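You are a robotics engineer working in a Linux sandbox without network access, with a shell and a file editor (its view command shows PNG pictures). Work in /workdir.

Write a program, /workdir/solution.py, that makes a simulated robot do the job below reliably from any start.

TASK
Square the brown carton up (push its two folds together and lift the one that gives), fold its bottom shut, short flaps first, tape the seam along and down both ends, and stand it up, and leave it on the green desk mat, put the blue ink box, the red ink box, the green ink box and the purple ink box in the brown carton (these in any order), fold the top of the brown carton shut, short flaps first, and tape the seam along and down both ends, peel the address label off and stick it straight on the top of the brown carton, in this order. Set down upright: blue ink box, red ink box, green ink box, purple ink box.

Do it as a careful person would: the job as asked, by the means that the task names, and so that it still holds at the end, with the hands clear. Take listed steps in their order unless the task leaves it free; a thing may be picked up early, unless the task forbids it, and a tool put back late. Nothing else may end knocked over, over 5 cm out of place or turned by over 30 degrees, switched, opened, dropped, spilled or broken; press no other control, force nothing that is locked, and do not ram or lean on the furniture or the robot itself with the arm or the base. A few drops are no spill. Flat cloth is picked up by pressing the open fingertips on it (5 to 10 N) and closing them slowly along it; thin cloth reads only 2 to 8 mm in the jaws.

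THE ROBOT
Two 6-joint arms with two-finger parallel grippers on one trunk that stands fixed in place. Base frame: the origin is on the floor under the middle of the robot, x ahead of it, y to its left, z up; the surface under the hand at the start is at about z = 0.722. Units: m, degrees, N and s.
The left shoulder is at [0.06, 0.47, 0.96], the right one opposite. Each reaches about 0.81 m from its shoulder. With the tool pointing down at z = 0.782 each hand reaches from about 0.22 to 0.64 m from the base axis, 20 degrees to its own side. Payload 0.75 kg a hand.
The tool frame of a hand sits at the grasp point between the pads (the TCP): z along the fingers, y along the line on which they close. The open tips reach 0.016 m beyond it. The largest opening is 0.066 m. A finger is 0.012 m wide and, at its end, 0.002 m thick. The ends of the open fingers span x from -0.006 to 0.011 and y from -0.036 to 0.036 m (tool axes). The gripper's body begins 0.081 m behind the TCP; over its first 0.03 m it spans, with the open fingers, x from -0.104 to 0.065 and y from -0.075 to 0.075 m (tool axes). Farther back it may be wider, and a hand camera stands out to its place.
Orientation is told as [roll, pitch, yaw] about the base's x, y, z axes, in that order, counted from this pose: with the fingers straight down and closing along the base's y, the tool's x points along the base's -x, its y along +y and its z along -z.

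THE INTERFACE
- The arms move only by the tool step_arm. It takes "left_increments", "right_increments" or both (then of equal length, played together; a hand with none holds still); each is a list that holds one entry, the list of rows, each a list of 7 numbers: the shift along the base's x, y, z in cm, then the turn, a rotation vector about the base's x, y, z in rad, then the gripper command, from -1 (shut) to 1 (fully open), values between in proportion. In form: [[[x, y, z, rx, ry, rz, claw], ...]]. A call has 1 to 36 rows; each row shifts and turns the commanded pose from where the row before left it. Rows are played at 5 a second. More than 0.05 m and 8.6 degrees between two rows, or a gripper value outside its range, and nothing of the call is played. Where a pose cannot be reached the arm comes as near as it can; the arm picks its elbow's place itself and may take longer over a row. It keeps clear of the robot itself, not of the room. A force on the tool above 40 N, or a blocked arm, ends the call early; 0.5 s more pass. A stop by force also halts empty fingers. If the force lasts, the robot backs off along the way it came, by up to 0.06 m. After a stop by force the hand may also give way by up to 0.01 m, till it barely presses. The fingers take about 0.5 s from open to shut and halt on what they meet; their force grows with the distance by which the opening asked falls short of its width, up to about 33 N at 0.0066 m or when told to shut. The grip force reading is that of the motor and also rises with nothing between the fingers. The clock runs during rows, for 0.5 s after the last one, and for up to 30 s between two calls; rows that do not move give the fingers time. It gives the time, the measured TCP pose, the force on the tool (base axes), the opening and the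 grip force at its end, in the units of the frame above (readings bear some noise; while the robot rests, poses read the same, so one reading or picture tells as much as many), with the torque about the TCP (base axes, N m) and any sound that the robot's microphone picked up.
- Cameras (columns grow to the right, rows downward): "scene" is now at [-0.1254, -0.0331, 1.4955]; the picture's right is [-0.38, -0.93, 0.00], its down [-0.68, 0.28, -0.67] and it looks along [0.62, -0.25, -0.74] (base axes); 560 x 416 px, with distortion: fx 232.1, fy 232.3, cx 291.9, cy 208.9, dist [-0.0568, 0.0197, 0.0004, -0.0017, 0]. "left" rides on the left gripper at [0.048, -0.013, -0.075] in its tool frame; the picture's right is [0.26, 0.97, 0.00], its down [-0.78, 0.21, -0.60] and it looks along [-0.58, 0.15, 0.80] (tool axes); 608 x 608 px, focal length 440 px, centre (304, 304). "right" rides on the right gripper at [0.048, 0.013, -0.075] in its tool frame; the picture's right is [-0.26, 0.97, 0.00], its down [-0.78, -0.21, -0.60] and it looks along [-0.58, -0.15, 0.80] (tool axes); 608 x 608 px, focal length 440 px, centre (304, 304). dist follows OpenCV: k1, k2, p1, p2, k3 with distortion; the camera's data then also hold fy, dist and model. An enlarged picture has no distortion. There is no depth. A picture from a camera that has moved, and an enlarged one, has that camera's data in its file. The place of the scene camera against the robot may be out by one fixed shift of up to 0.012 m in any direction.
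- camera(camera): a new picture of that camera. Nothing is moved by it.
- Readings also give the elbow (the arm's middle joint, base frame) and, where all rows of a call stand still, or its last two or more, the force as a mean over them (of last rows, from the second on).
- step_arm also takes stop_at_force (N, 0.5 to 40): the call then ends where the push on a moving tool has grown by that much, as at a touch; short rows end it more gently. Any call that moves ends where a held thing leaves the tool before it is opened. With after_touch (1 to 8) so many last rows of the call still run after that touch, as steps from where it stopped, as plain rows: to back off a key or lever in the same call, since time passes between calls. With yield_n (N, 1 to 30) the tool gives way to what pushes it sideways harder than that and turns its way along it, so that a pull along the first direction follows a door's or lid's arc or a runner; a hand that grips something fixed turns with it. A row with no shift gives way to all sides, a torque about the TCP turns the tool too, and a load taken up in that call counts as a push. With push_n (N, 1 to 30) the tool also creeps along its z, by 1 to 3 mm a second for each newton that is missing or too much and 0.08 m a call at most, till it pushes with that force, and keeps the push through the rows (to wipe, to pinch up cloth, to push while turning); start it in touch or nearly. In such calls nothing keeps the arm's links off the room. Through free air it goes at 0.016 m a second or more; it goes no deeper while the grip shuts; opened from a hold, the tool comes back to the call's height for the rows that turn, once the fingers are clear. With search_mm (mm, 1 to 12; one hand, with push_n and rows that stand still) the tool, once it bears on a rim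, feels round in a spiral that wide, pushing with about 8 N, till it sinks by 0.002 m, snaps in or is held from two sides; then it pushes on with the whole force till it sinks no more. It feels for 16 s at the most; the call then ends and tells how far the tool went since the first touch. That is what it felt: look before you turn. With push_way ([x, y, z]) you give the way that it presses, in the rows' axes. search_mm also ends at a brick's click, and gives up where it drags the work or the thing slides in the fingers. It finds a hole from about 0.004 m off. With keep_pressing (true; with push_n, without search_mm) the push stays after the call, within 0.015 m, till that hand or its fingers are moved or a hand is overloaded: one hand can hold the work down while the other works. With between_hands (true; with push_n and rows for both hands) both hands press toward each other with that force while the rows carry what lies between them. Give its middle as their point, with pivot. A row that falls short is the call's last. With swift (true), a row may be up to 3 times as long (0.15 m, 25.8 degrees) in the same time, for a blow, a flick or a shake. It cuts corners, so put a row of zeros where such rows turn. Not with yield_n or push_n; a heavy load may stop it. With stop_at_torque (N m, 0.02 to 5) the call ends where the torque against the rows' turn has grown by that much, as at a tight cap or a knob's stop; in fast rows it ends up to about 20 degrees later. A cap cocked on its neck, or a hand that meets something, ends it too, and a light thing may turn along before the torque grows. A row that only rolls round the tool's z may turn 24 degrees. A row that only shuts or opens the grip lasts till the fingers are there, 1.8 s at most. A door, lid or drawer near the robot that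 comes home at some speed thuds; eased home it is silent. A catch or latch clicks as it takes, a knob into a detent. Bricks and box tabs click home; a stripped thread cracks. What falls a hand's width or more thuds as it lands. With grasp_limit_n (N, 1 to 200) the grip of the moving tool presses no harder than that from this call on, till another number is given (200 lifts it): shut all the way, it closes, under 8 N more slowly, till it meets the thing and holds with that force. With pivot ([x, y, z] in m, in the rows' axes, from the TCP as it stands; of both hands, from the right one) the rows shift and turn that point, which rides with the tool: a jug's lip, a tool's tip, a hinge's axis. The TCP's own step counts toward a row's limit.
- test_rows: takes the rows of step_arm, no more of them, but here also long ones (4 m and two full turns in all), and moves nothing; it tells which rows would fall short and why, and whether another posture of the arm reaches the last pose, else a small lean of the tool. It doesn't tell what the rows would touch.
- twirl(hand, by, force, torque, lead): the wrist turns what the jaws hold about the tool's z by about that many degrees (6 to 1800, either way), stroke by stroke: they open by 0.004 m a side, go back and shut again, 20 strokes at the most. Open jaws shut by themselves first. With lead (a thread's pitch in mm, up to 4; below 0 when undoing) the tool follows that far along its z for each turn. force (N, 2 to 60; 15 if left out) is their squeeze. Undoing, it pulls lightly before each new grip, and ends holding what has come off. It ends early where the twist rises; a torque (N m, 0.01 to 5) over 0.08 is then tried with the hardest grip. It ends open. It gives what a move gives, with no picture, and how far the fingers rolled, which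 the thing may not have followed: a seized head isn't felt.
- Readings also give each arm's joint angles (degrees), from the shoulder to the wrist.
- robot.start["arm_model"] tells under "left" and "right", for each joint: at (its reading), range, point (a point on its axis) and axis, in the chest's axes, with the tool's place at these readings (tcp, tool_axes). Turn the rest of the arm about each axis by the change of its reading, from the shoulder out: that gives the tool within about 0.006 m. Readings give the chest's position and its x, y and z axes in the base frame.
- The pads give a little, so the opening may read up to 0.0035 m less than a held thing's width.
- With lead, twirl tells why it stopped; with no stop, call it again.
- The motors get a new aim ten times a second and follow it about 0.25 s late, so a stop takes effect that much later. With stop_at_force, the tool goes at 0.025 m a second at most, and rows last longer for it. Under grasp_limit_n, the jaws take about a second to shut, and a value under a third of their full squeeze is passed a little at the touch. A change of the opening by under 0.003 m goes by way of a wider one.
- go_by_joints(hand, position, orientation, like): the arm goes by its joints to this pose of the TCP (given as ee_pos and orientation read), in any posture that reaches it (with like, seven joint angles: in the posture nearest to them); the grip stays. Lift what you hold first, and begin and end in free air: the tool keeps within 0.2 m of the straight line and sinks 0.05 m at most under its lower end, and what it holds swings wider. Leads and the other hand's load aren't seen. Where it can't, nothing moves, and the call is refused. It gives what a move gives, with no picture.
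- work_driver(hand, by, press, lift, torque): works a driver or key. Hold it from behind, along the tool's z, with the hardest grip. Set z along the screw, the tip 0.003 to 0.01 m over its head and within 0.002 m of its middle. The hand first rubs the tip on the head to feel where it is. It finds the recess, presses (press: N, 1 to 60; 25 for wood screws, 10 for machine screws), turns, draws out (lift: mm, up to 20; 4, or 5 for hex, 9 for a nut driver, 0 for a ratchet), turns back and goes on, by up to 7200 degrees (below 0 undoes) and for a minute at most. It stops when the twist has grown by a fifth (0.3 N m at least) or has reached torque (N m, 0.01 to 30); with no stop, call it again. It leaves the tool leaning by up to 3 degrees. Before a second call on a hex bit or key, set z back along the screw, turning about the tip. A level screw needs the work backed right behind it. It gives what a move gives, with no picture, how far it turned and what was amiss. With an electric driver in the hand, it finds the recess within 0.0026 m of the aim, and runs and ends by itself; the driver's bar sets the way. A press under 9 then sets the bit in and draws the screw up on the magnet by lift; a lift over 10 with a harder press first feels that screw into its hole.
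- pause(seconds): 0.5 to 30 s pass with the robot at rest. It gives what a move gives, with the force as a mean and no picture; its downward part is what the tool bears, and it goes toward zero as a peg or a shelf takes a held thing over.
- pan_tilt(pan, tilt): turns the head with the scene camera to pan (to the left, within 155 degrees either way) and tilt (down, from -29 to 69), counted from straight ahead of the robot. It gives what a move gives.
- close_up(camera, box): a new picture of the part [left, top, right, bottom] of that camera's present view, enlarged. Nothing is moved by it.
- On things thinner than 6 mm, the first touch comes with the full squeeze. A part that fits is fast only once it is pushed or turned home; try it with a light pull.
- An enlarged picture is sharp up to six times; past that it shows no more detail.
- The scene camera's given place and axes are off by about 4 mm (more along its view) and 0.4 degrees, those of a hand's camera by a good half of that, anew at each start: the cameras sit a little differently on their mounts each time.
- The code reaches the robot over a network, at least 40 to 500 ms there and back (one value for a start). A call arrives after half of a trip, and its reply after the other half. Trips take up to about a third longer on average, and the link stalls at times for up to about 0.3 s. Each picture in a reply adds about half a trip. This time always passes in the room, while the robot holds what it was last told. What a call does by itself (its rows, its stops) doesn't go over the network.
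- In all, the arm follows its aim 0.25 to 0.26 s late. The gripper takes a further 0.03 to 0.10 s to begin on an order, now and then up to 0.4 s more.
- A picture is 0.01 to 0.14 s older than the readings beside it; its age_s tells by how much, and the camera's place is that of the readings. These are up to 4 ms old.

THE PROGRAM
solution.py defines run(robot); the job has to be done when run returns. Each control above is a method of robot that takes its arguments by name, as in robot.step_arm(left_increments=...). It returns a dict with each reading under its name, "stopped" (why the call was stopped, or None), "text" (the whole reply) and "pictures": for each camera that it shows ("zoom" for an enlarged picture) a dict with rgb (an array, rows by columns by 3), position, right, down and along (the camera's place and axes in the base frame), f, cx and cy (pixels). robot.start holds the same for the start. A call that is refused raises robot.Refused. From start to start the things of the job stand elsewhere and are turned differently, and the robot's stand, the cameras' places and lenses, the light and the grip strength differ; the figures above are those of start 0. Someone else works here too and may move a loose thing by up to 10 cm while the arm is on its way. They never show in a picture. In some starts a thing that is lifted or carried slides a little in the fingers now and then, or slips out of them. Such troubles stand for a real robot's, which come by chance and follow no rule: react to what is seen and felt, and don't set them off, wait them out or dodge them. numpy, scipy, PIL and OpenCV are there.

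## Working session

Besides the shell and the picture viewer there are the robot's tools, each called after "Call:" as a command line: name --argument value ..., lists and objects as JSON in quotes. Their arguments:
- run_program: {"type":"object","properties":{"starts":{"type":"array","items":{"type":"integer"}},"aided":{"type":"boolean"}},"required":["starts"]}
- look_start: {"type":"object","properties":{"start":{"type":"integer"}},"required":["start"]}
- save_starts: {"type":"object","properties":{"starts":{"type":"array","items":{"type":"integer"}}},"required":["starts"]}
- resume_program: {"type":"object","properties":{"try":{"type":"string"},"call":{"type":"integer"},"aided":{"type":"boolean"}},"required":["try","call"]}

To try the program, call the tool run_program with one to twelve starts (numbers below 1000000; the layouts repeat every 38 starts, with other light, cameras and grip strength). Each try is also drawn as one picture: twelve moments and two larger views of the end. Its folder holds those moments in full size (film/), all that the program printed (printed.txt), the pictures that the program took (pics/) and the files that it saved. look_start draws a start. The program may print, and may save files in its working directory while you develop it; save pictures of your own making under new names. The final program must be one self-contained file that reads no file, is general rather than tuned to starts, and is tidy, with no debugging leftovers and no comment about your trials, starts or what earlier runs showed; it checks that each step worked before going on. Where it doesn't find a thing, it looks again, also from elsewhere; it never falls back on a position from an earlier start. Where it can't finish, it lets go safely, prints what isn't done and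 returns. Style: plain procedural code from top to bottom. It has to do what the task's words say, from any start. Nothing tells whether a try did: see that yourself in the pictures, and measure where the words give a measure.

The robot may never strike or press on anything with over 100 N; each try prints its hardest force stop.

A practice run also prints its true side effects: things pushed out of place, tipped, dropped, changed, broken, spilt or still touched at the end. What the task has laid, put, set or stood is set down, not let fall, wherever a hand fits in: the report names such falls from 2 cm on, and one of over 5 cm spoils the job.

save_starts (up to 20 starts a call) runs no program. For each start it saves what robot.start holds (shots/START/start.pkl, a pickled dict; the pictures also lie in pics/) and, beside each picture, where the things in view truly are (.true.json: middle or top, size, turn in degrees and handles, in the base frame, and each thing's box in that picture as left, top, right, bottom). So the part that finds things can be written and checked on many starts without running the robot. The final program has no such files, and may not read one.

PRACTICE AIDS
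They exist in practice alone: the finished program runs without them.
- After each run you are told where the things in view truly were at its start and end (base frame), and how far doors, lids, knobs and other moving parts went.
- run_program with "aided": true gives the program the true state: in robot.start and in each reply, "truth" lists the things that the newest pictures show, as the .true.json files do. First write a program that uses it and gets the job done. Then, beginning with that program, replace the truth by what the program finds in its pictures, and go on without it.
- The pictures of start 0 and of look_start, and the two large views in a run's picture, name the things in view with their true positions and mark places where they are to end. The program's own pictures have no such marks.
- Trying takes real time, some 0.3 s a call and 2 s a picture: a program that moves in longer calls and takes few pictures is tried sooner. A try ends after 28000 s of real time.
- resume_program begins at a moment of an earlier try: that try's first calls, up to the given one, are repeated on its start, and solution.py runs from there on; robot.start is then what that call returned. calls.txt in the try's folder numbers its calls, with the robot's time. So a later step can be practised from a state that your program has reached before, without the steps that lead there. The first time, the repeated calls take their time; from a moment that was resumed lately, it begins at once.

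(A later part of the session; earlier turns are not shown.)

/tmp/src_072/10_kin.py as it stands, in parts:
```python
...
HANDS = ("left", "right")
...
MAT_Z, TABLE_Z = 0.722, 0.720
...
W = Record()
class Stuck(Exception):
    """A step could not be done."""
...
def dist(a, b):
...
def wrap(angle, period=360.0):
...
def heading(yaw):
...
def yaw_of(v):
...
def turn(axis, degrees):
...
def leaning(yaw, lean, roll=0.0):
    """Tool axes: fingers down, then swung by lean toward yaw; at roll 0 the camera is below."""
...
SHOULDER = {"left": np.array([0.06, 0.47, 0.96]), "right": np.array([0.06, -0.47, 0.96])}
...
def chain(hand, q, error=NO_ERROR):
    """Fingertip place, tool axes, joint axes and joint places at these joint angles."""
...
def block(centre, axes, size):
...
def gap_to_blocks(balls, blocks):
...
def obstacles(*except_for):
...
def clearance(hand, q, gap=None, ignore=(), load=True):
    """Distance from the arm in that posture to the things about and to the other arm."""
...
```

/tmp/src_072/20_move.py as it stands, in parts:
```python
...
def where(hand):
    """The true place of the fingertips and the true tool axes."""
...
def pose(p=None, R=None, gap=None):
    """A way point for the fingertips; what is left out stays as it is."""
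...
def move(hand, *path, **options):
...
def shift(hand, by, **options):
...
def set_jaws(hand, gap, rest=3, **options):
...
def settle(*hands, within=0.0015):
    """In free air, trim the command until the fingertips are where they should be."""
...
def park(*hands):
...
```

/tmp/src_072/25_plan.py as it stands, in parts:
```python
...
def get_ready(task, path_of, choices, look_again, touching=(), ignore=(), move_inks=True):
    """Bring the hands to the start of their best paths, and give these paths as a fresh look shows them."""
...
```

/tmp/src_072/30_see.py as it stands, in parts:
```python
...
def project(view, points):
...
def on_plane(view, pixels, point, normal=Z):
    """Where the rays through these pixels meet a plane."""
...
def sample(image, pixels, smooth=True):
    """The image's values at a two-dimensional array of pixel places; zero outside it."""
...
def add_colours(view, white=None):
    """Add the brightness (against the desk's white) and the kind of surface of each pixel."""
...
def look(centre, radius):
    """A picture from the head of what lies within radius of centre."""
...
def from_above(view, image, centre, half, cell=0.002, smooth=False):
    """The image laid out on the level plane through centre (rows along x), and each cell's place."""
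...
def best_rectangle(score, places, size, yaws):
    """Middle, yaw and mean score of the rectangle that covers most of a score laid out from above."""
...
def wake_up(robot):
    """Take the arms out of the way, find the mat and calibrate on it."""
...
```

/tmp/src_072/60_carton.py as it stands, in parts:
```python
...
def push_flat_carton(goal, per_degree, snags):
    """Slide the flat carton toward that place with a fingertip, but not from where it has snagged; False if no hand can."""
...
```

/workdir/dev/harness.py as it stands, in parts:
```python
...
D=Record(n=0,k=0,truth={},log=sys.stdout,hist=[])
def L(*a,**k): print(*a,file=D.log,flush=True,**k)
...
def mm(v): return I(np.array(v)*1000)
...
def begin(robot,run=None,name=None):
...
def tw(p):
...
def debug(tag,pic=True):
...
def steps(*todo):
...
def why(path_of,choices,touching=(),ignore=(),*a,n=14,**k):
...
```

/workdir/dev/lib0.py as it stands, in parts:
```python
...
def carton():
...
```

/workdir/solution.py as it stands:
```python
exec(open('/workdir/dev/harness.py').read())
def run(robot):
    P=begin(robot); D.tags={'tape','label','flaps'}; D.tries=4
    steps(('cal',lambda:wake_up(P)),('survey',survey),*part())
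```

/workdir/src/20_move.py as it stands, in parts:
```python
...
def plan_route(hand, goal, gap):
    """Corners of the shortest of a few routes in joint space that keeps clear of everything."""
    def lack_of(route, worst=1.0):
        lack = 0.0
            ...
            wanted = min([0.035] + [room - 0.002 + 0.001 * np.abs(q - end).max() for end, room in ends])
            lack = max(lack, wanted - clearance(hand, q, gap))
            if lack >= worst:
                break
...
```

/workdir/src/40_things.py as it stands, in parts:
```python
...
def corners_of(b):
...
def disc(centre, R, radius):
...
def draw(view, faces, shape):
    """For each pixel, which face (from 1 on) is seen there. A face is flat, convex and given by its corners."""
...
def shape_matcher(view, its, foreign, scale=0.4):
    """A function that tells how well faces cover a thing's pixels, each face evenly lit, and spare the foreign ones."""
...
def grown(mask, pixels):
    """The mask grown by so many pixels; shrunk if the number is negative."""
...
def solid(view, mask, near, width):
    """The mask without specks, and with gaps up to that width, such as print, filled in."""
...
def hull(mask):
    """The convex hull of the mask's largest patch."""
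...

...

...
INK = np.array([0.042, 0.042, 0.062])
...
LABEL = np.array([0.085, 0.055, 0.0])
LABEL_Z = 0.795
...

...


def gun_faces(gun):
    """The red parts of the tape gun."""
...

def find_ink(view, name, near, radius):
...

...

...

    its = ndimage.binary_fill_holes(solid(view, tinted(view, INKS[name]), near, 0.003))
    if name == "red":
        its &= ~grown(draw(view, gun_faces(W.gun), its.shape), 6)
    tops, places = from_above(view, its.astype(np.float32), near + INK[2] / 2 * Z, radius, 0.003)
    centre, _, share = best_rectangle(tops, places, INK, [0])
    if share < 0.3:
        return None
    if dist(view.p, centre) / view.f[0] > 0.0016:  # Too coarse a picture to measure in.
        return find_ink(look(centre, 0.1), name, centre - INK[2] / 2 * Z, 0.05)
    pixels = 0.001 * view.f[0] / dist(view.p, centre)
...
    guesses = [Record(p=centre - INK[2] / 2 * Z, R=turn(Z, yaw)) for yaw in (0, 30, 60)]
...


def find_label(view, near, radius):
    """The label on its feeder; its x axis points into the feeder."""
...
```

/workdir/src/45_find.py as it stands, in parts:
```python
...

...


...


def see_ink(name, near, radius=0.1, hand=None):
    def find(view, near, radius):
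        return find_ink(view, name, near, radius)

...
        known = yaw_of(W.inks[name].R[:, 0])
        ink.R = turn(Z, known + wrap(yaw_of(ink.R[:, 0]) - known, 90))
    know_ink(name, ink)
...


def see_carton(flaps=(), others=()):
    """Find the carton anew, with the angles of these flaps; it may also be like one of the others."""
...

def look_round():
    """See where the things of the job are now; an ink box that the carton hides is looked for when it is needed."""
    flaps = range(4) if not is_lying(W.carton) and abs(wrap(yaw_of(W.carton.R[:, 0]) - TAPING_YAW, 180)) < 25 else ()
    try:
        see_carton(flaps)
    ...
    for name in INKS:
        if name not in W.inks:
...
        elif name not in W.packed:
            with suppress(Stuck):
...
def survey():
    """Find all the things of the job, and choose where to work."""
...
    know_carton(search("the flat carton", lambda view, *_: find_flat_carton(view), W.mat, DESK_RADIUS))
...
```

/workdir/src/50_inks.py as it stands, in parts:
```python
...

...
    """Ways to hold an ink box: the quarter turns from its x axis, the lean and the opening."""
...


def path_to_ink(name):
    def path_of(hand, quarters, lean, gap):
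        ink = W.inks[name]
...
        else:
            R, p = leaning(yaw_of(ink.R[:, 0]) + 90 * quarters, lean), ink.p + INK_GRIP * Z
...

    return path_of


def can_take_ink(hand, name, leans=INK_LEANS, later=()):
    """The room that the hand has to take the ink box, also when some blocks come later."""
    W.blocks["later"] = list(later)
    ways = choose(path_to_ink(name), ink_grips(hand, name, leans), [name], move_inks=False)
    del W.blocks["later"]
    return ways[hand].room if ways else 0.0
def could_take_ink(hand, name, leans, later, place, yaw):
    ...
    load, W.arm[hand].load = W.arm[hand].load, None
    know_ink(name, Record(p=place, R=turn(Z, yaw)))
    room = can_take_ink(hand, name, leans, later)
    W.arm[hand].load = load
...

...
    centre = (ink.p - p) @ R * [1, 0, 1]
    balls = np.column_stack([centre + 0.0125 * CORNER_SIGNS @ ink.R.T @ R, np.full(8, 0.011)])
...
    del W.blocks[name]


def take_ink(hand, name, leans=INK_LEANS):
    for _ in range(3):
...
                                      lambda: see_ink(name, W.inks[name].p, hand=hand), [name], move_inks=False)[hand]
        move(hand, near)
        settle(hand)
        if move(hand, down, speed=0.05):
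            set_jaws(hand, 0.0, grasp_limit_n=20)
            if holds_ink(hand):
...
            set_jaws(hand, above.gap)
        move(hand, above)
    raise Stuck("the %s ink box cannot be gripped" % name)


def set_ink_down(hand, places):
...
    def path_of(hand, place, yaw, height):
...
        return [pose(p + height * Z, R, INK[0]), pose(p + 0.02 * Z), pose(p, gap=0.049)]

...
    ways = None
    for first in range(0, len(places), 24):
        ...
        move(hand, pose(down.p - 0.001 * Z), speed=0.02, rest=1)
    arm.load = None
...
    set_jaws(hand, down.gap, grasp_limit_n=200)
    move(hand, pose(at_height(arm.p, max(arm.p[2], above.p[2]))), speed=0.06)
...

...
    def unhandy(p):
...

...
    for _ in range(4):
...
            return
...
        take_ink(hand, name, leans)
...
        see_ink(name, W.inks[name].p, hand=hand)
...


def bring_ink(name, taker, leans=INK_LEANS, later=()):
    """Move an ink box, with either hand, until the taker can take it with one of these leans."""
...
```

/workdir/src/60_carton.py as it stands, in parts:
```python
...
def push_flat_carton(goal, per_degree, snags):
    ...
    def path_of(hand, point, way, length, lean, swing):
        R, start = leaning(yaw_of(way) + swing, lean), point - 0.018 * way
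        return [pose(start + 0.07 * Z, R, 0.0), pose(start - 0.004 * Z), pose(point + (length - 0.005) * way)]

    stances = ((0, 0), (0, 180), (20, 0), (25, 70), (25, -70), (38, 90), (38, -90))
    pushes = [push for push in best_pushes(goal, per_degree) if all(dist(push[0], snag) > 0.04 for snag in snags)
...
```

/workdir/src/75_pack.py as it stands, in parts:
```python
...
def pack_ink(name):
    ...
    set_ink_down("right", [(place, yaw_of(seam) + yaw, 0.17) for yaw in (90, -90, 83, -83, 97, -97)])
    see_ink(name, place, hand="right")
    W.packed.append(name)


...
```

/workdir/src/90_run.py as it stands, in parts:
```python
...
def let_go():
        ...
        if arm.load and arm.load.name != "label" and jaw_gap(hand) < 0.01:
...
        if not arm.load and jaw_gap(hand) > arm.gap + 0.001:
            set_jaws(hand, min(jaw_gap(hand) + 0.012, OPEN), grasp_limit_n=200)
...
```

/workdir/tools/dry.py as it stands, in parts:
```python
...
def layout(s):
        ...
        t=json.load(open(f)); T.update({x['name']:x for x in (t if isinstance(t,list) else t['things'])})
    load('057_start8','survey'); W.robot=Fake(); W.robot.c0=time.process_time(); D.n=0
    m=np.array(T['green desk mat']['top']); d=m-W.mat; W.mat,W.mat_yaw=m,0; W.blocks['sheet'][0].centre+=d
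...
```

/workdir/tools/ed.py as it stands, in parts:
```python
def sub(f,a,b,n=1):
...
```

View /workdir/pics/m.png

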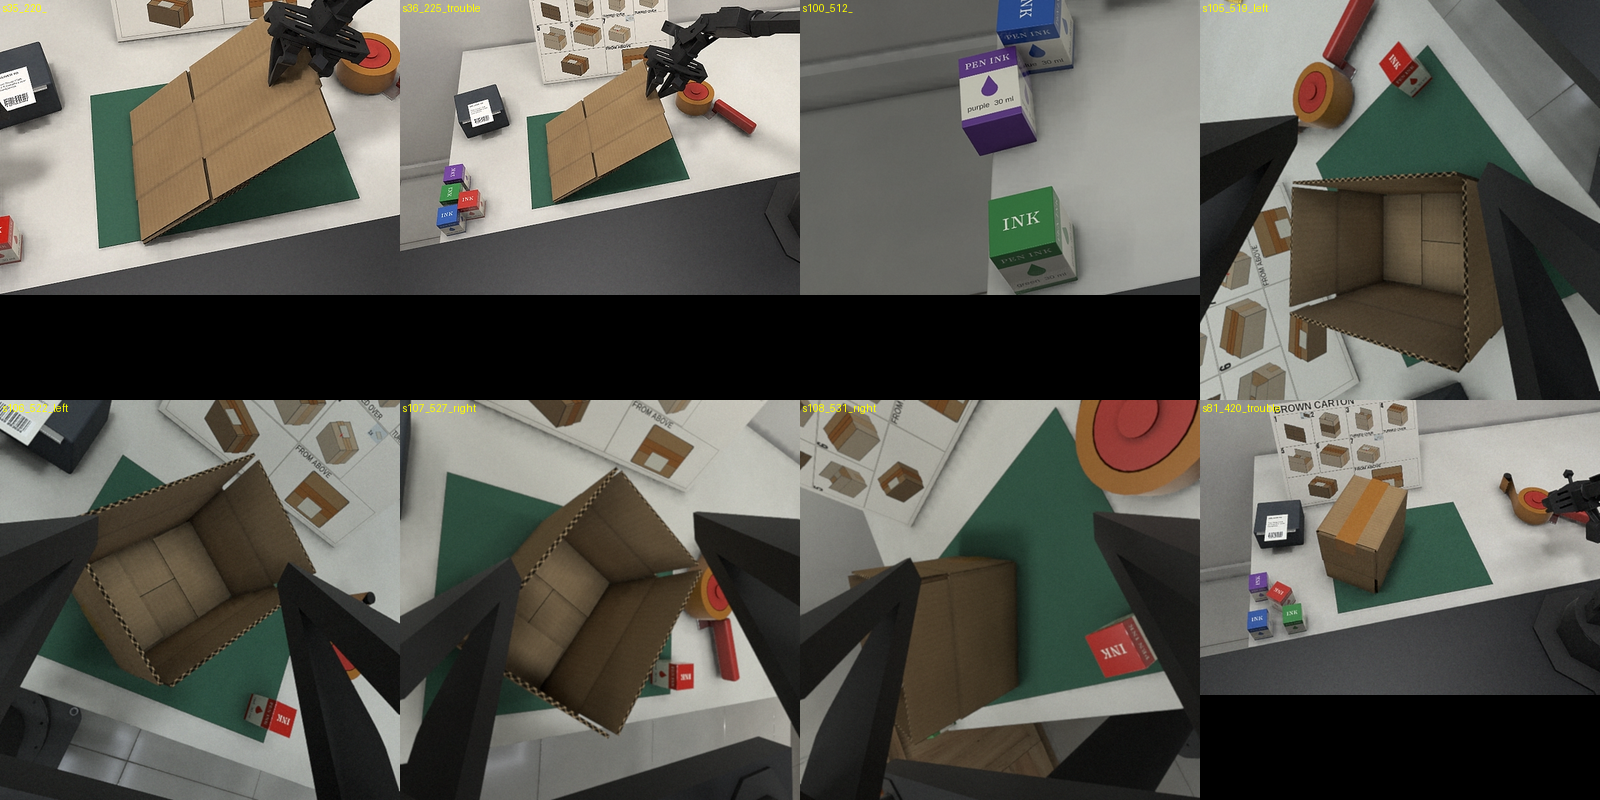

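```bash
cd /workdir && cp -r src /tmp/src_072 && PYTHONPATH=tools python3 - <<'E'
from ed import *
sub('40','INK_CAP = 0.0185\n','''INK_CAP, INK_FOOT = 0.0185, 0.0045
TIPPED = turn(Y, 90)  # The axes of an ink box that lies on its side.
''')
between('40','def ink_faces','def gun_faces','''def ink_faces(ink, eye, with_foot):
    """The coloured parts of an ink box that face the eye."""
    whole, faces = corners_of(block(ink.p, ink.R, INK)), []
    for way, height in ((1, INK_CAP), (-1, INK_FOOT))[:1 + with_foot]:
        part = corners_of(on_thing(ink, block(way * (INK[2] - height) / 2 * Z, np.eye(3), [*INK[:2], height])))
        for out in (way * Z, X, -X, Y, -Y):
            side = CORNER_SIGNS @ out > 0
            if ink.R @ out @ (eye - whole[side][0]) > 0.001:
                faces.append(part[side])
    return faces


''')
between('40','def find_ink','def find_label','''def find_ink(view, name, near, radius):
    """The ink box of that colour within radius of near, which is at the height of an upright box's middle."""
    def matcher(mask):
        return shape_matcher(view, mask, ~mask * np.where(view.light < 0.25, 0.3, 1), min(1.0, 1.2 / pixels))

    def within(radius):
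        return draw(view, [disc(centre, view.R, radius)], its.shape) > 0

    def fit_tipped():
        match, end = matcher(its & within(0.1)), on_plane(view, project(view, centre), near, Z) + (INK[0] - INK[2]) / 2 * Z
        guesses = [Record(p=end + by * heading(yaw), R=turn(Z, yaw) @ TIPPED) for yaw in range(0, 360, 15) for by in (-0.024, 0.03)]
        ink, quality = fit_thing(match, all_faces, sorted(guesses, key=lambda guess: match(all_faces(guess)).cost)[:8], 0.006)
        better = quality.cost + 0.1 * quality.area < match(all_faces(upright)).cost
        return ink if better and quality.seen > 0.75 and quality.missed < 0.45 else None

    its = ndimage.binary_fill_holes(solid(view, tinted(view, INKS[name]), near, 0.003))
    if name == "red":
        its &= ~grown(draw(view, gun_faces(W.gun), its.shape), 6)
    tops, places = from_above(view, its.astype(np.float32), near + INK[2] / 2 * Z, radius, 0.003)
    centre, _, share = best_rectangle(tops, places, INK, [0])
    if share < 0.3:
        return None
    if dist(view.p, centre) / view.f[0] > 0.0016:  # Too coarse a picture to measure in.
        return find_ink(look(centre, 0.1), name, centre - INK[2] / 2 * Z, 0.05)
    pixels = 0.001 * view.f[0] / dist(view.p, centre)
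    cap_faces, all_faces = (partial(ink_faces, eye=view.p, with_foot=with_foot) for with_foot in (False, True))
    guesses = [Record(p=centre - INK[2] / 2 * Z, R=turn(Z, yaw)) for yaw in (0, 30, 60)]
    upright, quality = fit_thing(matcher(hull(grown(grown(its, -pixels), pixels) & within(0.045))), cap_faces, guesses, 0.004)
    stands = quality.seen > 0.7 and quality.wrong < 0.15 and quality.missed < 0.25
    if stands and name in W.inks and not is_lying(W.inks[name]) and dist(upright.p, W.inks[name].p) < 0.012:
        return upright
    return fit_tipped() or (upright if stands else None)


''')
sub('40','''def is_lying(carton):
    return abs(carton.R[2, 2]) < 0.5''','''def is_lying(thing):
    return abs(thing.R[2, 2]) < 0.5''')
between('45','def see_ink','def see_carton','''def in_carton(p):
    return not is_lying(W.carton) and (np.abs((p - W.carton.p) @ W.carton.R)[:2] < INSIDE[:2] / 2).all()


def floor_at(p):
    return MAT_Z + 1.5 * CARD_THICKNESS if in_carton(p) else ground_at(p)


def see_ink(name, near, radius=0.1, hand=None):
    def find(view, near, radius):
        return find_ink(view, name, near, radius)

    ink = search("the %s ink box" % name, find, at_height(near, floor_at(near) + INK[2] / 2), radius, hand)
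    ink.p[2] += floor_at(ink.p) - floor_at(near)
    stood = name in W.inks and not is_lying(W.inks[name])
    if stood and not is_lying(ink):
        known = yaw_of(W.inks[name].R[:, 0])
        ink.R = turn(Z, known + wrap(yaw_of(ink.R[:, 0]) - known, 90))
    know_ink(name, ink)
    if stood and is_lying(ink):
        raise Stuck("the %s ink box has fallen over" % name)


''')
sub('45','''            see_ink(name, at_height(W.mat, MAT_Z + INK[2] / 2), DESK_RADIUS)''','''            see_ink(name, *W.lost_near)''')
sub('45','W.inks, W.packed = {}, []','W.inks, W.packed, W.lost_near = {}, [], (W.mat, DESK_RADIUS)')
between('50','def ink_grips','def can_take_ink','''def ink_grips(hand, name, leans):
    """Ways to hold an ink box: the quarter turns from its x axis, the lean and the opening."""
    turns = (0, 2) if is_lying(W.inks[name]) else range(4)
    return {hand: [(quarters, lean, gap) for gap in (OPEN, 0.055) for lean in leans for quarters in turns]}


def path_to_ink(name):
    def path_of(hand, quarters, lean, gap):
        ink = W.inks[name]
        if is_lying(ink):
            R, p = leaning(yaw_of(-ink.R[:, 2]), lean, 90 * quarters), ink.p + 0.003 * (Z + ink.R[:, 2])
        else:
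            R, p = leaning(yaw_of(ink.R[:, 0]) + 90 * quarters, lean), ink.p + INK_GRIP * Z
        return [pose(p + (0.17 if in_carton(p) else 0.07) * Z, R, gap), pose(p + 0.03 * Z, R), pose(p)]

    return path_of


''')
sub('50','ink_grips(hand, leans), [name], move_inks=False)\n    del','ink_grips(hand, name, leans), [name], move_inks=False)\n    del')
between('50','def take_ink','    ways = None','''def note_ink_held(hand, name):
    """A lying box that is held from steeply above cannot be stood up in that grip; it is to be laid down again."""
    arm, ink, (p, R) = W.arm[hand], W.inks.pop(name), where(hand)
    axes = ink.R if is_lying(ink) else turn(Z, yaw_of(arm.R[:, 1]) - 90)
    centre = (ink.p - p) @ R * [1, 0, 1]
    balls = np.column_stack([centre + 0.0125 * CORNER_SIGNS @ ink.R.T @ R, np.full(8, 0.011)])
    arm.load = Record(name=name, mass=0.08, centre=centre, balls=balls, contact=centre, held=axes.T @ arm.R,
                      attitude=np.eye(3) if axes[:, 2] @ arm.R[:, 2] < -0.4 else TIPPED)
    del W.blocks[name]


def take_ink(hand, name, leans=INK_LEANS):
    for _ in range(3):
        above, near, down = get_ready("take the %s ink box" % name, path_to_ink(name), ink_grips(hand, name, leans),
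                                      lambda: see_ink(name, W.inks[name].p, hand=hand), [name], move_inks=False)[hand]
        move(hand, near)
        settle(hand)
        if move(hand, down, speed=0.05):
            set_jaws(hand, 0.0, grasp_limit_n=20)
            if holds_ink(hand):
                note_ink_held(hand, name)
                return shift(hand, above.p - down.p)
            set_jaws(hand, above.gap)
        move(hand, above)
    raise Stuck("the %s ink box cannot be gripped" % name)


def set_ink_down(hand, places):
    """Set the held ink box down at one of these places: its middle if upright, its yaw and the height to come down from."""
    def path_of(hand, place, yaw, height):
        R = turn(Z, yaw) @ load.attitude @ load.held
        p = place - lower - R @ load.centre
        return [pose(p + height * Z, R, INK[0]), pose(p + 0.02 * Z), pose(p, gap=0.049)]

    arm, load = W.arm[hand], W.arm[hand].load
    name, lower = load.name, (INK[2] - np.abs(load.attitude[2]) @ INK) / 2 * Z
''')
sub('50','know_ink(name, Record(p=place, R=turn(Z, yaw)))\n    set_jaws','know_ink(name, Record(p=place - lower, R=turn(Z, yaw) @ load.attitude))\n    set_jaws')
sub('50','def bring_ink','''def stand_ink(name):
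    """Stand a fallen ink box up: take it aslant from its top end, or else first lay it where that can be done."""
    def unhandy(p):
        room = gap_to_blocks(np.array([[*p, 0], [*(p + 0.08 * Z), 0]]), obstacles("desk"))
        return 0.3 * abs(dist(p[:2], SHOULDER[hand][:2]) - 0.5) - min(room, 0.1) - min(p[0] - W.desk_front, W.desk_left - p[1], 0.06)

    options = [(leans, hand) for leans in ((45, 38, 52, 30), (0, 15, -15, -30, -42)) for hand in HANDS]
    for _ in range(4):
        if not is_lying(W.inks[name]):
            return
        leans, hand = max(options, key=lambda option: min(can_take_ink(option[1], name, option[0]), 0.5))
        take_ink(hand, name, leans)
        yaws = (180, 135, 225) if W.arm[hand].load.attitude is TIPPED else (0, 180, 45, 225, 135, 315)
        places = sorted(free_places(0.04), key=unhandy)[:60:3]
        set_ink_down(hand, [(p, yaw_of(p - SHOULDER[hand]) + yaw, 0.085) for p in places for yaw in yaws])
        see_ink(name, W.inks[name].p, hand=hand)
    raise Stuck("the %s ink box does not stand" % name)


def bring_ink''')
sub('75','''    W.packed.append(name)
    see_ink(name, place, hand="right")''','''    see_ink(name, place, hand="right")
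    W.packed.append(name)''')
sub('90','''            arm.load = None
''','''            arm.load, W.lost_near = None, (arm.p, 0.15)
''')
sub('90','''            look_round()
            return step()''','''            look_round()
            for name in INKS:
                stand_ink(name)
            return step()''')
E
head -16 src/10_kin.py; grep -n "def on_plane" -A8 src/30_see.py; grep -n "def project" -A12 src/30_see.py
```

```text
"""Set up a flat carton, tape its bottom, pack four ink boxes, tape its top and label it."""
from contextlib import suppress
from itertools import groupby, islice, product
from types import SimpleNamespace as Record

import cv2
import numpy as np
from scipy import ndimage
from scipy.optimize import least_squares
from scipy.spatial.transform import Rotation

HANDS = ("left", "right")
X, Y, Z = np.eye(3)
MAT_Z, TABLE_Z = 0.722, 0.720
MAT_SIZE = np.array([0.30, 0.40])

41:def on_plane(view, pixels, point, normal=Z):
42-    """Where the rays through these pixels meet a plane."""
43-    xy = (np.asarray(pixels, float) - view.centre) / view.f
44-    rays = np.concatenate([xy, np.ones_like(xy[..., :1])], -1) @ view.R.T
45-    return view.p + rays * (((point - view.p) @ normal) / (rays @ normal))[..., None]
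46-
47-
48-def sample(image, pixels, smooth=True):
49-    """The image's values at a two-dimensional array of pixel places; zero outside it."""
32:def project(view, points):
33-    local = (np.asarray(points) - view.p) @ view.R
34-    xy = local[..., :2] / np.maximum(local[..., 2:], 0.005)
35-    if view.dist is not None:
36-        r2 = (xy ** 2).sum(-1, keepdims=True)
37-        xy = xy * (1 + view.dist[0] * r2 + view.dist[1] * r2 ** 2)
38-    return view.centre + view.f * xy
39-
40-
41-def on_plane(view, pixels, point, normal=Z):
42-    """Where the rays through these pixels meet a plane."""
43-    xy = (np.asarray(pixels, float) - view.centre) / view.f
44-    rays = np.concatenate([xy, np.ones_like(xy[..., :1])], -1) @ view.R.T
```

```bash
cd /workdir && PYTHONPATH=tools python3 - <<'E'
from ed import *
sub('10','from itertools','from functools import partial\nfrom itertools')
sub('50','< -0.4 else','< -0.55 else')
sub('50','((45, 38, 52, 30), (0, 15, -15, -30, -42))','((45, 38, 51), (0, 15, -15, 30, -30, -42))')
E
cat > tools/inkfit.py <<'E'
"find_ink on saved views, both hypotheses: inkfit.py run from to [every]"
import sys; sys.path.insert(0,'/workdir/dev')
from harness import *
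run,a,b=sys.argv[1],int(sys.argv[2]),int(sys.argv[3]); ev=int(sys.argv[4]) if len(sys.argv)>4 else 1
fs=sorted(glob.glob(f'/workdir/runs/{run}*/s*.pkl'),key=lambda f:int(f.split('/')[-1].split('_')[1]))
ok=miss=0
for f in [f for f in fs if a<=int(f.split('/')[-1].split('_')[1])<=b][::ev]:
    n=int(f.split('/')[-1].split('_')[1]); v,T,s,now=pickle.load(open(f,'rb')); load(run,n); cam=f.split('_')[-1][:-4]
    v=add_colours(v,W.white[cam if cam in HANDS else 'scene']) or v; W.inks={}
    for name in INKS:
        t=now.get(name+' ink box')
        if not t: continue
        c=tw(t['centre']); k=find_ink(v,name,at_height(c,floor_at(c)+.031),.07)
        if k is None:
            miss+=1
            if t['tilt']>45: print(n,cam,name,'tipped missed')
            continue
        if t['tilt']>45 or is_lying(k) or dist(k.p,c)>.012: print(n,cam,name,'tilt',t['tilt'],'lying' if is_lying(k) else 'up',mm(k.p-c),'yaw',round(yaw_of(k.R[:,1])),t['yaw'])
        else: ok+=1
print(run,'ok',ok,'miss',miss)
E
(python3 tools/inkfit.py 072_start123 500 516 > /tmp/a.txt 2>&1; timeout 400 python3 tools/inkfit.py 072_start120 75 680 3 >> /tmp/a.txt 2>&1) & timeout 500 python3 tools/inkfit.py 072_start121 75 790 3 > /tmp/b.txt 2>&1; wait; cat /tmp/a.txt /tmp/b.txt
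```

```text
Traceback (most recent call last):
  File "/workdir/tools/inkfit.py", line 13, in <module>
    c=tw(t['centre']); k=find_ink(v,name,at_height(c,floor_at(c)+.031),.07)
                         ~~~~~~~~^^^^^^^^^^^^^^^^^^^^^^^^^^^^^^^^^^^^^^^^^^
  File "/workdir/src/40_things.py", line 302, in find_ink
    return find_ink(look(centre, 0.1), name, centre - INK[2] / 2 * Z, 0.05)
                    ~~~~^^^^^^^^^^^^^
  File "/workdir/src/30_see.py", line 84, in look
    view = true_scene_view(scene_picture(around(centre, radius)), W.scene_error)
                           ~~~~~~~~~~~~~^^^^^^^^^^^^^^^^^^^^^^^^
  File "/workdir/src/30_see.py", line 75, in scene_picture
    return as_view(W.robot.close_up(camera="scene", box=box)["pictures"]["zoom"])
                   ^^^^^^^
AttributeError: 'types.SimpleNamespace' object has no attribute 'robot'
306 tape green tilt 0 lying 35 31 -10 yaw 161 89.0
329 tape green tilt 0 lying 37 30 -10 yaw 144 89.0
337 tape green tilt 0 lying 38 30 -10 yaw 142 89.0
440  purple tilt 0 lying 63 22 -10 yaw 122 -40.0
554  purple tilt 3 up 46 14 -78 yaw 89 -91.0
664  green tilt 3 up 47 13 -78 yaw 90 0.0
072_start120 ok 54 miss 84
402 tape red tilt 0 up -16 5 0 yaw 176 50.0
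Traceback (most recent call last):
  File "/workdir/tools/inkfit.py", line 13, in <module>
    c=tw(t['centre']); k=find_ink(v,name,at_height(c,floor_at(c)+.031),.07)
                         ~~~~~~~~^^^^^^^^^^^^^^^^^^^^^^^^^^^^^^^^^^^^^^^^^^
  File "/workdir/src/40_things.py", line 302, in find_ink
    return find_ink(look(centre, 0.1), name, centre - INK[2] / 2 * Z, 0.05)
                    ~~~~^^^^^^^^^^^^^
  File "/workdir/src/30_see.py", line 84, in look
    view = true_scene_view(scene_picture(around(centre, radius)), W.scene_error)
                           ~~~~~~~~~~~~~^^^^^^^^^^^^^^^^^^^^^^^^
  File "/workdir/src/30_see.py", line 75, in scene_picture
    return as_view(W.robot.close_up(camera="scene", box=box)["pictures"]["zoom"])
                   ^^^^^^^
AttributeError: 'types.SimpleNamespace' object has no attribute 'robot'
```

```bash
cd /workdir && PYTHONPATH=tools python3 - <<'E'
from ed import *
sub('40','def find_ink(view, name, near, radius):','def find_ink(view, near, radius, name, may_lie):')
sub('40','return find_ink(look(centre, 0.1), name, centre - INK[2] / 2 * Z, 0.05)','return find_ink(look(centre, 0.1), centre - INK[2] / 2 * Z, 0.05, name, may_lie)')
sub('40','''    if stands and name in W.inks and not is_lying(W.inks[name]) and dist(upright.p, W.inks[name].p) < 0.012:
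        return upright
    return fit_tipped() or (upright if stands else None)''','''    return may_lie and fit_tipped() or (upright if stands else None)''')
sub('40','''        return ink if better and quality.seen > 0.75 and quality.missed < 0.45 else None''','''        in_view = sample(np.ones(its.shape, np.uint8), project(view, corners_of(block(ink.p, ink.R, INK))[None]), False).all()
        debug("tipped", f"{mm(ink.p)} q {quality.seen:.2f} {quality.missed:.2f} {better} {in_view}")
        return ink if better and in_view and quality.seen > 0.75 and quality.missed < 0.45 else None''')
between('45','def see_ink','    if stood and not','''def see_ink(name, near, radius=0.1, hand=None):
    """Find an ink box; one that stood is taken to have fallen over only if no picture shows it upright."""
    def seek(may_lie):
        return search("the %s ink box" % name, partial(find_ink, name=name, may_lie=may_lie), near, radius, hand)

    near, stood = at_height(near, floor_at(near) + INK[2] / 2), name in W.inks and not is_lying(W.inks[name])
    try:
        ink = seek(may_lie=not stood and W.lost_near is not None)
    except Stuck:
        ink = seek(may_lie=True)
    ink.p[2] += floor_at(ink.p) - floor_at(near)
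''')
sub('45','may_lie=not stood and W.lost_near is not None','may_lie=is_lying(W.inks[name]) if name in W.inks else name in W.lost')
sub('45','''        if name not in W.inks:
            see_ink(name, *W.lost_near)
''','''        if name not in W.inks:
            see_ink(name, *((W.lost[name], 0.15) if name in W.lost else (W.mat, DESK_RADIUS)))
''')
sub('45','W.inks, W.packed, W.lost_near = {}, [], (W.mat, DESK_RADIUS)','W.inks, W.lost, W.packed = {}, {}, []')
sub('90','arm.load, W.lost_near = None, (arm.p, 0.15)','W.lost[arm.load.name], arm.load = arm.p, None')
E
sed -i 's/k=find_ink(v,name,at_height(c,floor_at(c)+.031),.07)/k=None if dist(v.p,c)\/v.f[0]>.00145 or c[2]>.77 else find_ink(v,at_height(c,floor_at(c)+.031),.07,name,True)/; s/^ok=miss=0/ok=miss=0; D.log=sys.stdout if ev==1 else open("\/dev\/null","w")/' tools/inkfit.py
(python3 tools/inkfit.py 072_start123 510 516 > /tmp/a.txt 2>&1; timeout 400 python3 tools/inkfit.py 072_start120 75 680 3 >> /tmp/a.txt 2>&1) & timeout 500 python3 tools/inkfit.py 072_start121 75 790 3 > /tmp/b.txt 2>&1; wait; cat /tmp/a.txt /tmp/b.txt
```

```text
510 tipped 303 193 741 q 0.82 0.32 False True
510 tipped 388 207 741 q 0.95 0.02 True False
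510  purple tipped missed
511  purple tipped missed
512 tipped 494 197 741 q 0.95 0.53 False False
512 tipped 303 193 741 q 0.82 0.32 False True
512 tipped 388 208 741 q 0.88 0.07 True True
512  purple tilt 90 lying 2 -1 0 yaw 96 -85.0
513  purple tipped missed
514 tipped 495 196 741 q 0.95 0.53 False False
514 tipped 303 193 741 q 0.82 0.31 False True
514 tipped 388 208 741 q 0.89 0.07 True True
514  purple tilt 90 lying 2 -1 0 yaw 95 -85.0
515  purple tipped missed
516 tipped 495 197 741 q 0.95 0.54 False False
516 tipped 303 192 741 q 0.81 0.31 False True
516 tipped 388 208 741 q 0.88 0.07 True True
516  purple tilt 90 lying 1 -1 0 yaw 95 -85.0
072_start123 ok 7 miss 18
072_start120 ok 58 miss 86
402 tape red tilt 0 up -16 5 0 yaw 176 50.0
072_start121 ok 112 miss 83
```

```bash
cd /workdir && cat > tools/swing.py <<'E'
"dry: how ink boxes are carried"
import sys; sys.path.insert(0,'/workdir/tools')
import dry; from dry import *
rows=[]; _r=H.row_to
def row_to(hand,q,gap):
    a=W.arm[hand]
    if a.load and a.load.name in INKS:
        p,R=chain(hand,q,a.error)[:2]; c=p+R@a.load.centre
        rows.append((max(W.desk_front-c[0],c[1]-W.desk_left),c[2]-.753,np.degrees(np.arccos(min(1,(R@a.load.held.T)[2,2])))))
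    return _r(hand,q,gap)
H.row_to=row_to; _l=H.load; dry.load=lambda *a:(_l(*a),setattr(W,'gun',None))
for s in [int(a) for a in sys.argv[1:] if a.isdigit()]:
    D.log=io.StringIO(); layout(s); rows.clear()
    for name,f in H.part(None,'pack'): f()
    r=np.array(rows); print(s,'secs',len(r)//5,'off>-15mm %d%% off>0 %d%% max %d'%(100*(r[:,0]>-.015).mean(),100*(r[:,0]>0).mean(),1000*r[:,0].max()),'h50/80/max',mm(np.percentile(r[:,1],[50,80,100])),'tilt>15 %d%% max %d'%(100*(r[:,2]>15).mean(),r[:,2].max()),flush=True)
E
sed -i "s/load('057_start8','survey'); W.robot=Fake()/load('057_start8','survey'); W.gun=None; W.robot=Fake()/" tools/dry.py
(python3 tools/swing.py 9 1 4 0 >/tmp/a.txt 2>&1 & python3 tools/swing.py 7 17 10 25 > /tmp/b.txt 2>&1; wait);  cat /tmp/a.txt /tmp/b.txt | cut -c1-200 | tail -20
```

```text
0 secs 100 off>-15mm 6% off>0 2% max 22 h50/80/max 108 219 308 tilt>15 7% max 41
7 secs 91 off>-15mm 7% off>0 4% max 43 h50/80/max 111 234 332 tilt>15 4% max 25
17 secs 89 off>-15mm 4% off>0 1% max 16 h50/80/max 111 216 332 tilt>15 5% max 40
10 secs 132 off>-15mm 20% off>0 15% max 100 h50/80/max 107 187 345 tilt>15 9% max 49
Traceback (most recent call last):
  File "/workdir/tools/swing.py", line 14, in <module>
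    for name,f in H.part(None,'pack'): f()
                                       ~^^
  File "/workdir/dev/harness.py", line 238, in <lambda>
    return [(n,lambda f=f:persist(f,D.tries)) for n,(_,f) in zip('square long tape stand spread pack long2 tape2 label slide'.split(),STEPS)]+[('end',lambda:park(*HANDS))]
                          ~~~~~~~^^^^^^^^^^^
  File "/workdir/src/90_run.py", line 74, in persist
    return step()
  File "/workdir/src/60_carton.py", line 144, in square_up
    see_carton(others=[Record(**{**vars(W.carton), "skew": 80.0})])
    ~~~~~~~~~~^^^^^^^^^^^^^^^^^^^^^^^^^^^^^^^^^^^^^^^^^^^^^^^^^^^^^
  File "/workdir/tools/dry.py", line 56, in see_carton
    if r>.46: raise Stuck('soft r%.3f %s %d'%(r,mm(c.p),yaw_of(c.R[:,0])))
              ^^^^^^^^^^^^^^^^^^^^^^^^^^^^^^^^^^^^^^^^^^^^^^^^^^^^^^^^^^^^
harness.Stuck: soft r0.483 498 -18 796 -90
```

```bash
cd /workdir && PYTHONPATH=tools python3 - <<'E'
from ed import *
sub('20','''            lack = max(lack, wanted - clearance(hand, q, gap))
''','''            lack = max(lack, wanted - clearance(hand, q, gap), off_desk(q))
''')
sub('20','''    """Corners of the shortest of a few routes in joint space that keeps clear of everything."""
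''','''    """Corners of the shortest of a few routes in joint space that keeps clear of everything, and a load over the desk."""
    def off_desk(q):
        if not (W.arm[hand].load and W.arm[hand].load.name in INKS):
            return 0.0
        x, y, _ = chain(hand, q)[0]
        return min((0.025 + max(W.desk_front - x, y - W.desk_left)) / 4, 0.012)

''')
E
(python3 tools/swing.py 9 10 0 7 >/tmp/a.txt 2>&1 & (for k in 0 1 2 3 4 5; do python3 tools/dry.py 25 upto=square seed=$k; done) > /tmp/b.txt 2>&1; wait);  cat /tmp/a.txt /tmp/b.txt | cut -c1-200 | tail -20
```

```text
9 secs 86 off>-15mm 0% off>0 0% max -24 h50/80/max 110 200 312 tilt>15 5% max 38
10 secs 117 off>-15mm 5% off>0 4% max 90 h50/80/max 105 213 315 tilt>15 15% max 46
0 secs 109 off>-15mm 0% off>0 0% max -24 h50/80/max 114 239 416 tilt>15 12% max 67
7 secs 90 off>-15mm 0% off>0 0% max -21 h50/80/max 112 240 332 tilt>15 6% max 25
25 136 1 480 FAIL square soft r0.480 497 -25 796 -90 persist:74 square_up:144 see_carton:56 

25 173 2 477 FAIL square soft r0.477 492 -17 796 -90 persist:74 square_up:144 see_carton:56 

25 136 1 483 FAIL square soft r0.483 494 -26 796 -88 persist:74 square_up:144 see_carton:56 

25 165 6 427
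25 136 1 482 FAIL square soft r0.482 492 -26 796 -88 persist:74 square_up:144 see_carton:56 

25 136 1 482 FAIL square soft r0.482 494 -27 796 -88 persist:74 square_up:144 see_carton:56 
```

```bash
cd /workdir && python3 tools/dry.py 25 upto=square -v | cut -c1-200 | head -20; cat > /tmp/p.py <<'E'
import sys; sys.path.insert(0,'/workdir/tools')
import dry; from dry import *
D.log=sys.stdout; layout(25)
print(W.carton.p,W.desk_front,W.gun.p,[ (k,[b.centre for b in v][:1]) for k,v in W.blocks.items() if k in('sheet','feeder','deck')])
know_carton(resting(W.carton,[.497,-.025],turn(Z,-90)@turn(X,-90)))
goal = resting(W.carton, [max(min(0.4, W.mat[0] - 0.04), W.desk_front + 0.11, 0.35), max(-0.172, W.mat[1] + 0.06)], turn(Z,-92)@turn(X,-90)); print(goal.p)
def ch(path_of,choices,*a,**k):
    for h in choices:
        if h=='right':
            for i in range(0,min(len(choices[h]),7*12),7): why(path_of,{h:choices[h][i:i+7]},*a)
H.choose=ch; H._fmt=lambda c:(mm(c[0][:2])+' %d %d '%(yaw_of(c[1]),c[2]*1000) if c[3:]==(0,0) else '')
push_flat_carton(goal,.0028,[])
E
python3 /tmp/p.py | cut -c1-260
```

```text
0 choose path_to_folds None 0s
0 choose push_flat_carton None 0s
0 choose push_flat_carton r(505 -295 722,-588 809 0,0.03,0,0) r1.00 0s
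pushed 497 -25 796 -90
6 choose path_to_folds l(45,90,0) r0.45 r(30,90,-15) r1.00 0s
6 choose push_flat_carton None 0s
6 choose push_flat_carton None 0s
6 choose push_flat_carton None 0s
6 choose push_flat_carton None 0s
6 choose push_flat_carton None 0s
6 choose push_flat_carton None 0s
6 choose path_to_folds l(45,90,0) r0.45 r(30,90,-15) r1.00 0s
6 choose path_to_ink l(1,0,0.066) r1.00 0s
12 choose set_ink_down l(486 281 751,0,0.085) r0.94 0s
17 choose path_to_ink l(0,0,0.066) r1.00 0s
22 choose set_ink_down l(541 281 751,0,0.085) r0.94 0s
27 choose path_to_folds l(41,90,0) r1.00 r(30,90,-15) r1.00 0s
TROUBLE 60 Stuck('soft r0.480 497 -25 796 -90') ['square_up:144', 'see_carton:56']
25 136 1 480 FAIL square soft r0.480 497 -25 796 -90 persist:74 square_up:144 see_carton:56
[ 0.495 -0.052  0.796] 0.33 [ 0.552 -0.4    0.749] [('deck', [array([-0.33 ,  0.   ,  0.335])]), ('sheet', [array([ 0.985, -0.099,  0.862])]), ('feeder', [array([0.669, 0.219, 0.758])])]
[ 0.44  -0.03   0.796]
   why r (622 -220 -165 60 )reach ()reach ()reach ()reach ()reach ()reach ()reach
   why r (622 -220 -165 45 )reach ()reach ()reach ()reach ()reach ()reach ()reach
   why r (622 -220 180 45 )reach ()reach ()reach ()reach ()reach ()reach ()limit
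   why r (622 -220 -165 75 )reach ()reach ()reach ()reach ()reach ()reach ()reach
   why r (622 -220 180 30 )reach ()reach ()reach ()reach ()reach ()reach ()limit
   why r (622 -220 180 60 )reach ()reach ()reach ()reach ()reach ()reach ()limit
   why r (622 -252 -165 60 )reach ()reach ()reach ()reach ()reach ()reach ()reach
   why r (622 -220 -165 30 )reach ()reach ()reach ()reach ()reach ()reach ()reach
   why r (622 -252 -165 45 )reach ()reach ()reach ()reach ()reach ()reach ()reach
   why r (622 -220 165 30 )reach ()reach ()reach ()reach ()reach ()reach ()gun-1.5
   why r (622 -252 -165 75 )reach ()reach ()reach ()reach ()reach ()reach ()reach
   why r (622 -220 165 45 )reach ()reach ()reach ()reach ()reach ()reach ()gun-1.5
```

```bash
cd /workdir; PYTHONPATH=tools python3 - <<'E'
from ed import *
sub('60','''        R, start = leaning(yaw_of(way) + swing, lean), point - 0.018 * way
''','''        R = leaning(yaw_of(way) + swing, lean)
        point = point + 0.014 * min(R[:, 2] @ way, 0) * way  # A finger that trails meets the rim above its tip.
        start = point - 0.018 * way
''')
sub('60','(38, 90), (38, -90))','(38, 90), (38, -90), (12, 180), (22, 180))')
E
(for k in 0 1 2; do python3 tools/dry.py 25 11 upto=square seed=$k; done > /tmp/a.txt 2>&1 & for k in 3 4 5; do python3 tools/dry.py 25 11 upto=square seed=$k; done > /tmp/b.txt 2>&1; wait);  cat /tmp/a.txt /tmp/b.txt | cut -c1-100 | grep . | tr '\n' ';';  python3 tools/dry.py 25 upto=square -v | grep -v None | cut -c1-100 | head -12
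cat > dev/tip.py <<'E'
exec(open('/workdir/dev/harness.py').read())
def lay(name,hand,yaw):
    take_ink(hand,name,(42,-42,35,-35)); a=W.arm[hand]; ld=a.load
    if (TIPPED@ld.held)[2,2]>0: ld.held=turn(Z,180)@ld.held
    ld.attitude=TIPPED; here=a.p.copy()
    set_ink_down(hand,[(p,yaw+d,.085) for p in sorted(free_places(.045),key=lambda p:dist(p,here))[:12:2] for d in (0,60,-60,120,-120,180)])
    lose(name)
def spin(name,yaw):
    hand=max(HANDS,key=lambda h:can_take_ink(h,name,(0,15,-15)))
    take_ink(hand,name,(0,15,-15)); here=W.arm[hand].p.copy()
    set_ink_down(hand,[(p,yaw+d,.085) for p in sorted(free_places(.04),key=lambda p:dist(p,here))[:12:2] for d in (0,30,-30)])
    lose(name)
def lose(name): W.lost[name]=W.inks.pop(name).p+[.03,.02,0]; del W.blocks[name]; park(*HANDS); look_round()
def run(robot):
    P=begin(robot); D.tags=set(); D.tries=2; k=int(abs(robot.start['left_ee_pos'][0])*1e4)
    rng=np.random.default_rng(k); names=list(rng.permutation(list(INKS))); todo=[]
    def one(i):
        name=max(names,key=lambda n:min(can_take_ink('left',n,(42,-42,35,-35)),.5)); names.remove(name)
        lay(str(name),'left',rng.uniform(0,360)); spin(str(name),rng.uniform(0,360)); L('-- recover'); persist(lambda:None,2)
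    steps(('cal',lambda:wake_up(P)),('survey',survey),('a',lambda:one(0)),('b',lambda:one(1)),*part(None,'square'))
E
cp dev/tip.py solution.py
```

```text
25 206 5 418;11 170 2 362;25 121 4 415;11 164 2 357;25 146 5 415;11 165 2 370;25 111 3 402;11 184 3 376;25 126 4 419;11 180 3 353;25 167 5 421;11 165 2 364;0 choose push_flat_carton r(643 -265 722,-995 -105 0,0.09,22,180) r1.00 0s
pushed 476 -25 796 -107
6 choose path_to_folds l(45,90,0) r0.28 r(30,90,0) r1.00 0s
6 choose push_flat_carton l(402 105 722,-737 -676 0,0.015,0,0) r1.00 0s
pushed 473 -30 796 -105
13 choose path_to_folds l(45,90,0) r0.40 r(30,90,0) r1.00 0s
13 choose push_flat_carton r(576 -131 722,-706 708 0,0.03,25,-70) r1.00 0s
pushed 449 -16 796 -102
20 choose path_to_folds l(45,90,0) r0.45 r(30,90,0) r1.00 0s
20 choose push_flat_carton l(363 107 722,-453 -892 0,0.03,0,0) r1.00 0s
pushed 445 -37 796 -96
27 choose path_to_folds l(45,-90,0) r0.45 r(30,90,0) r1.00 0s
```

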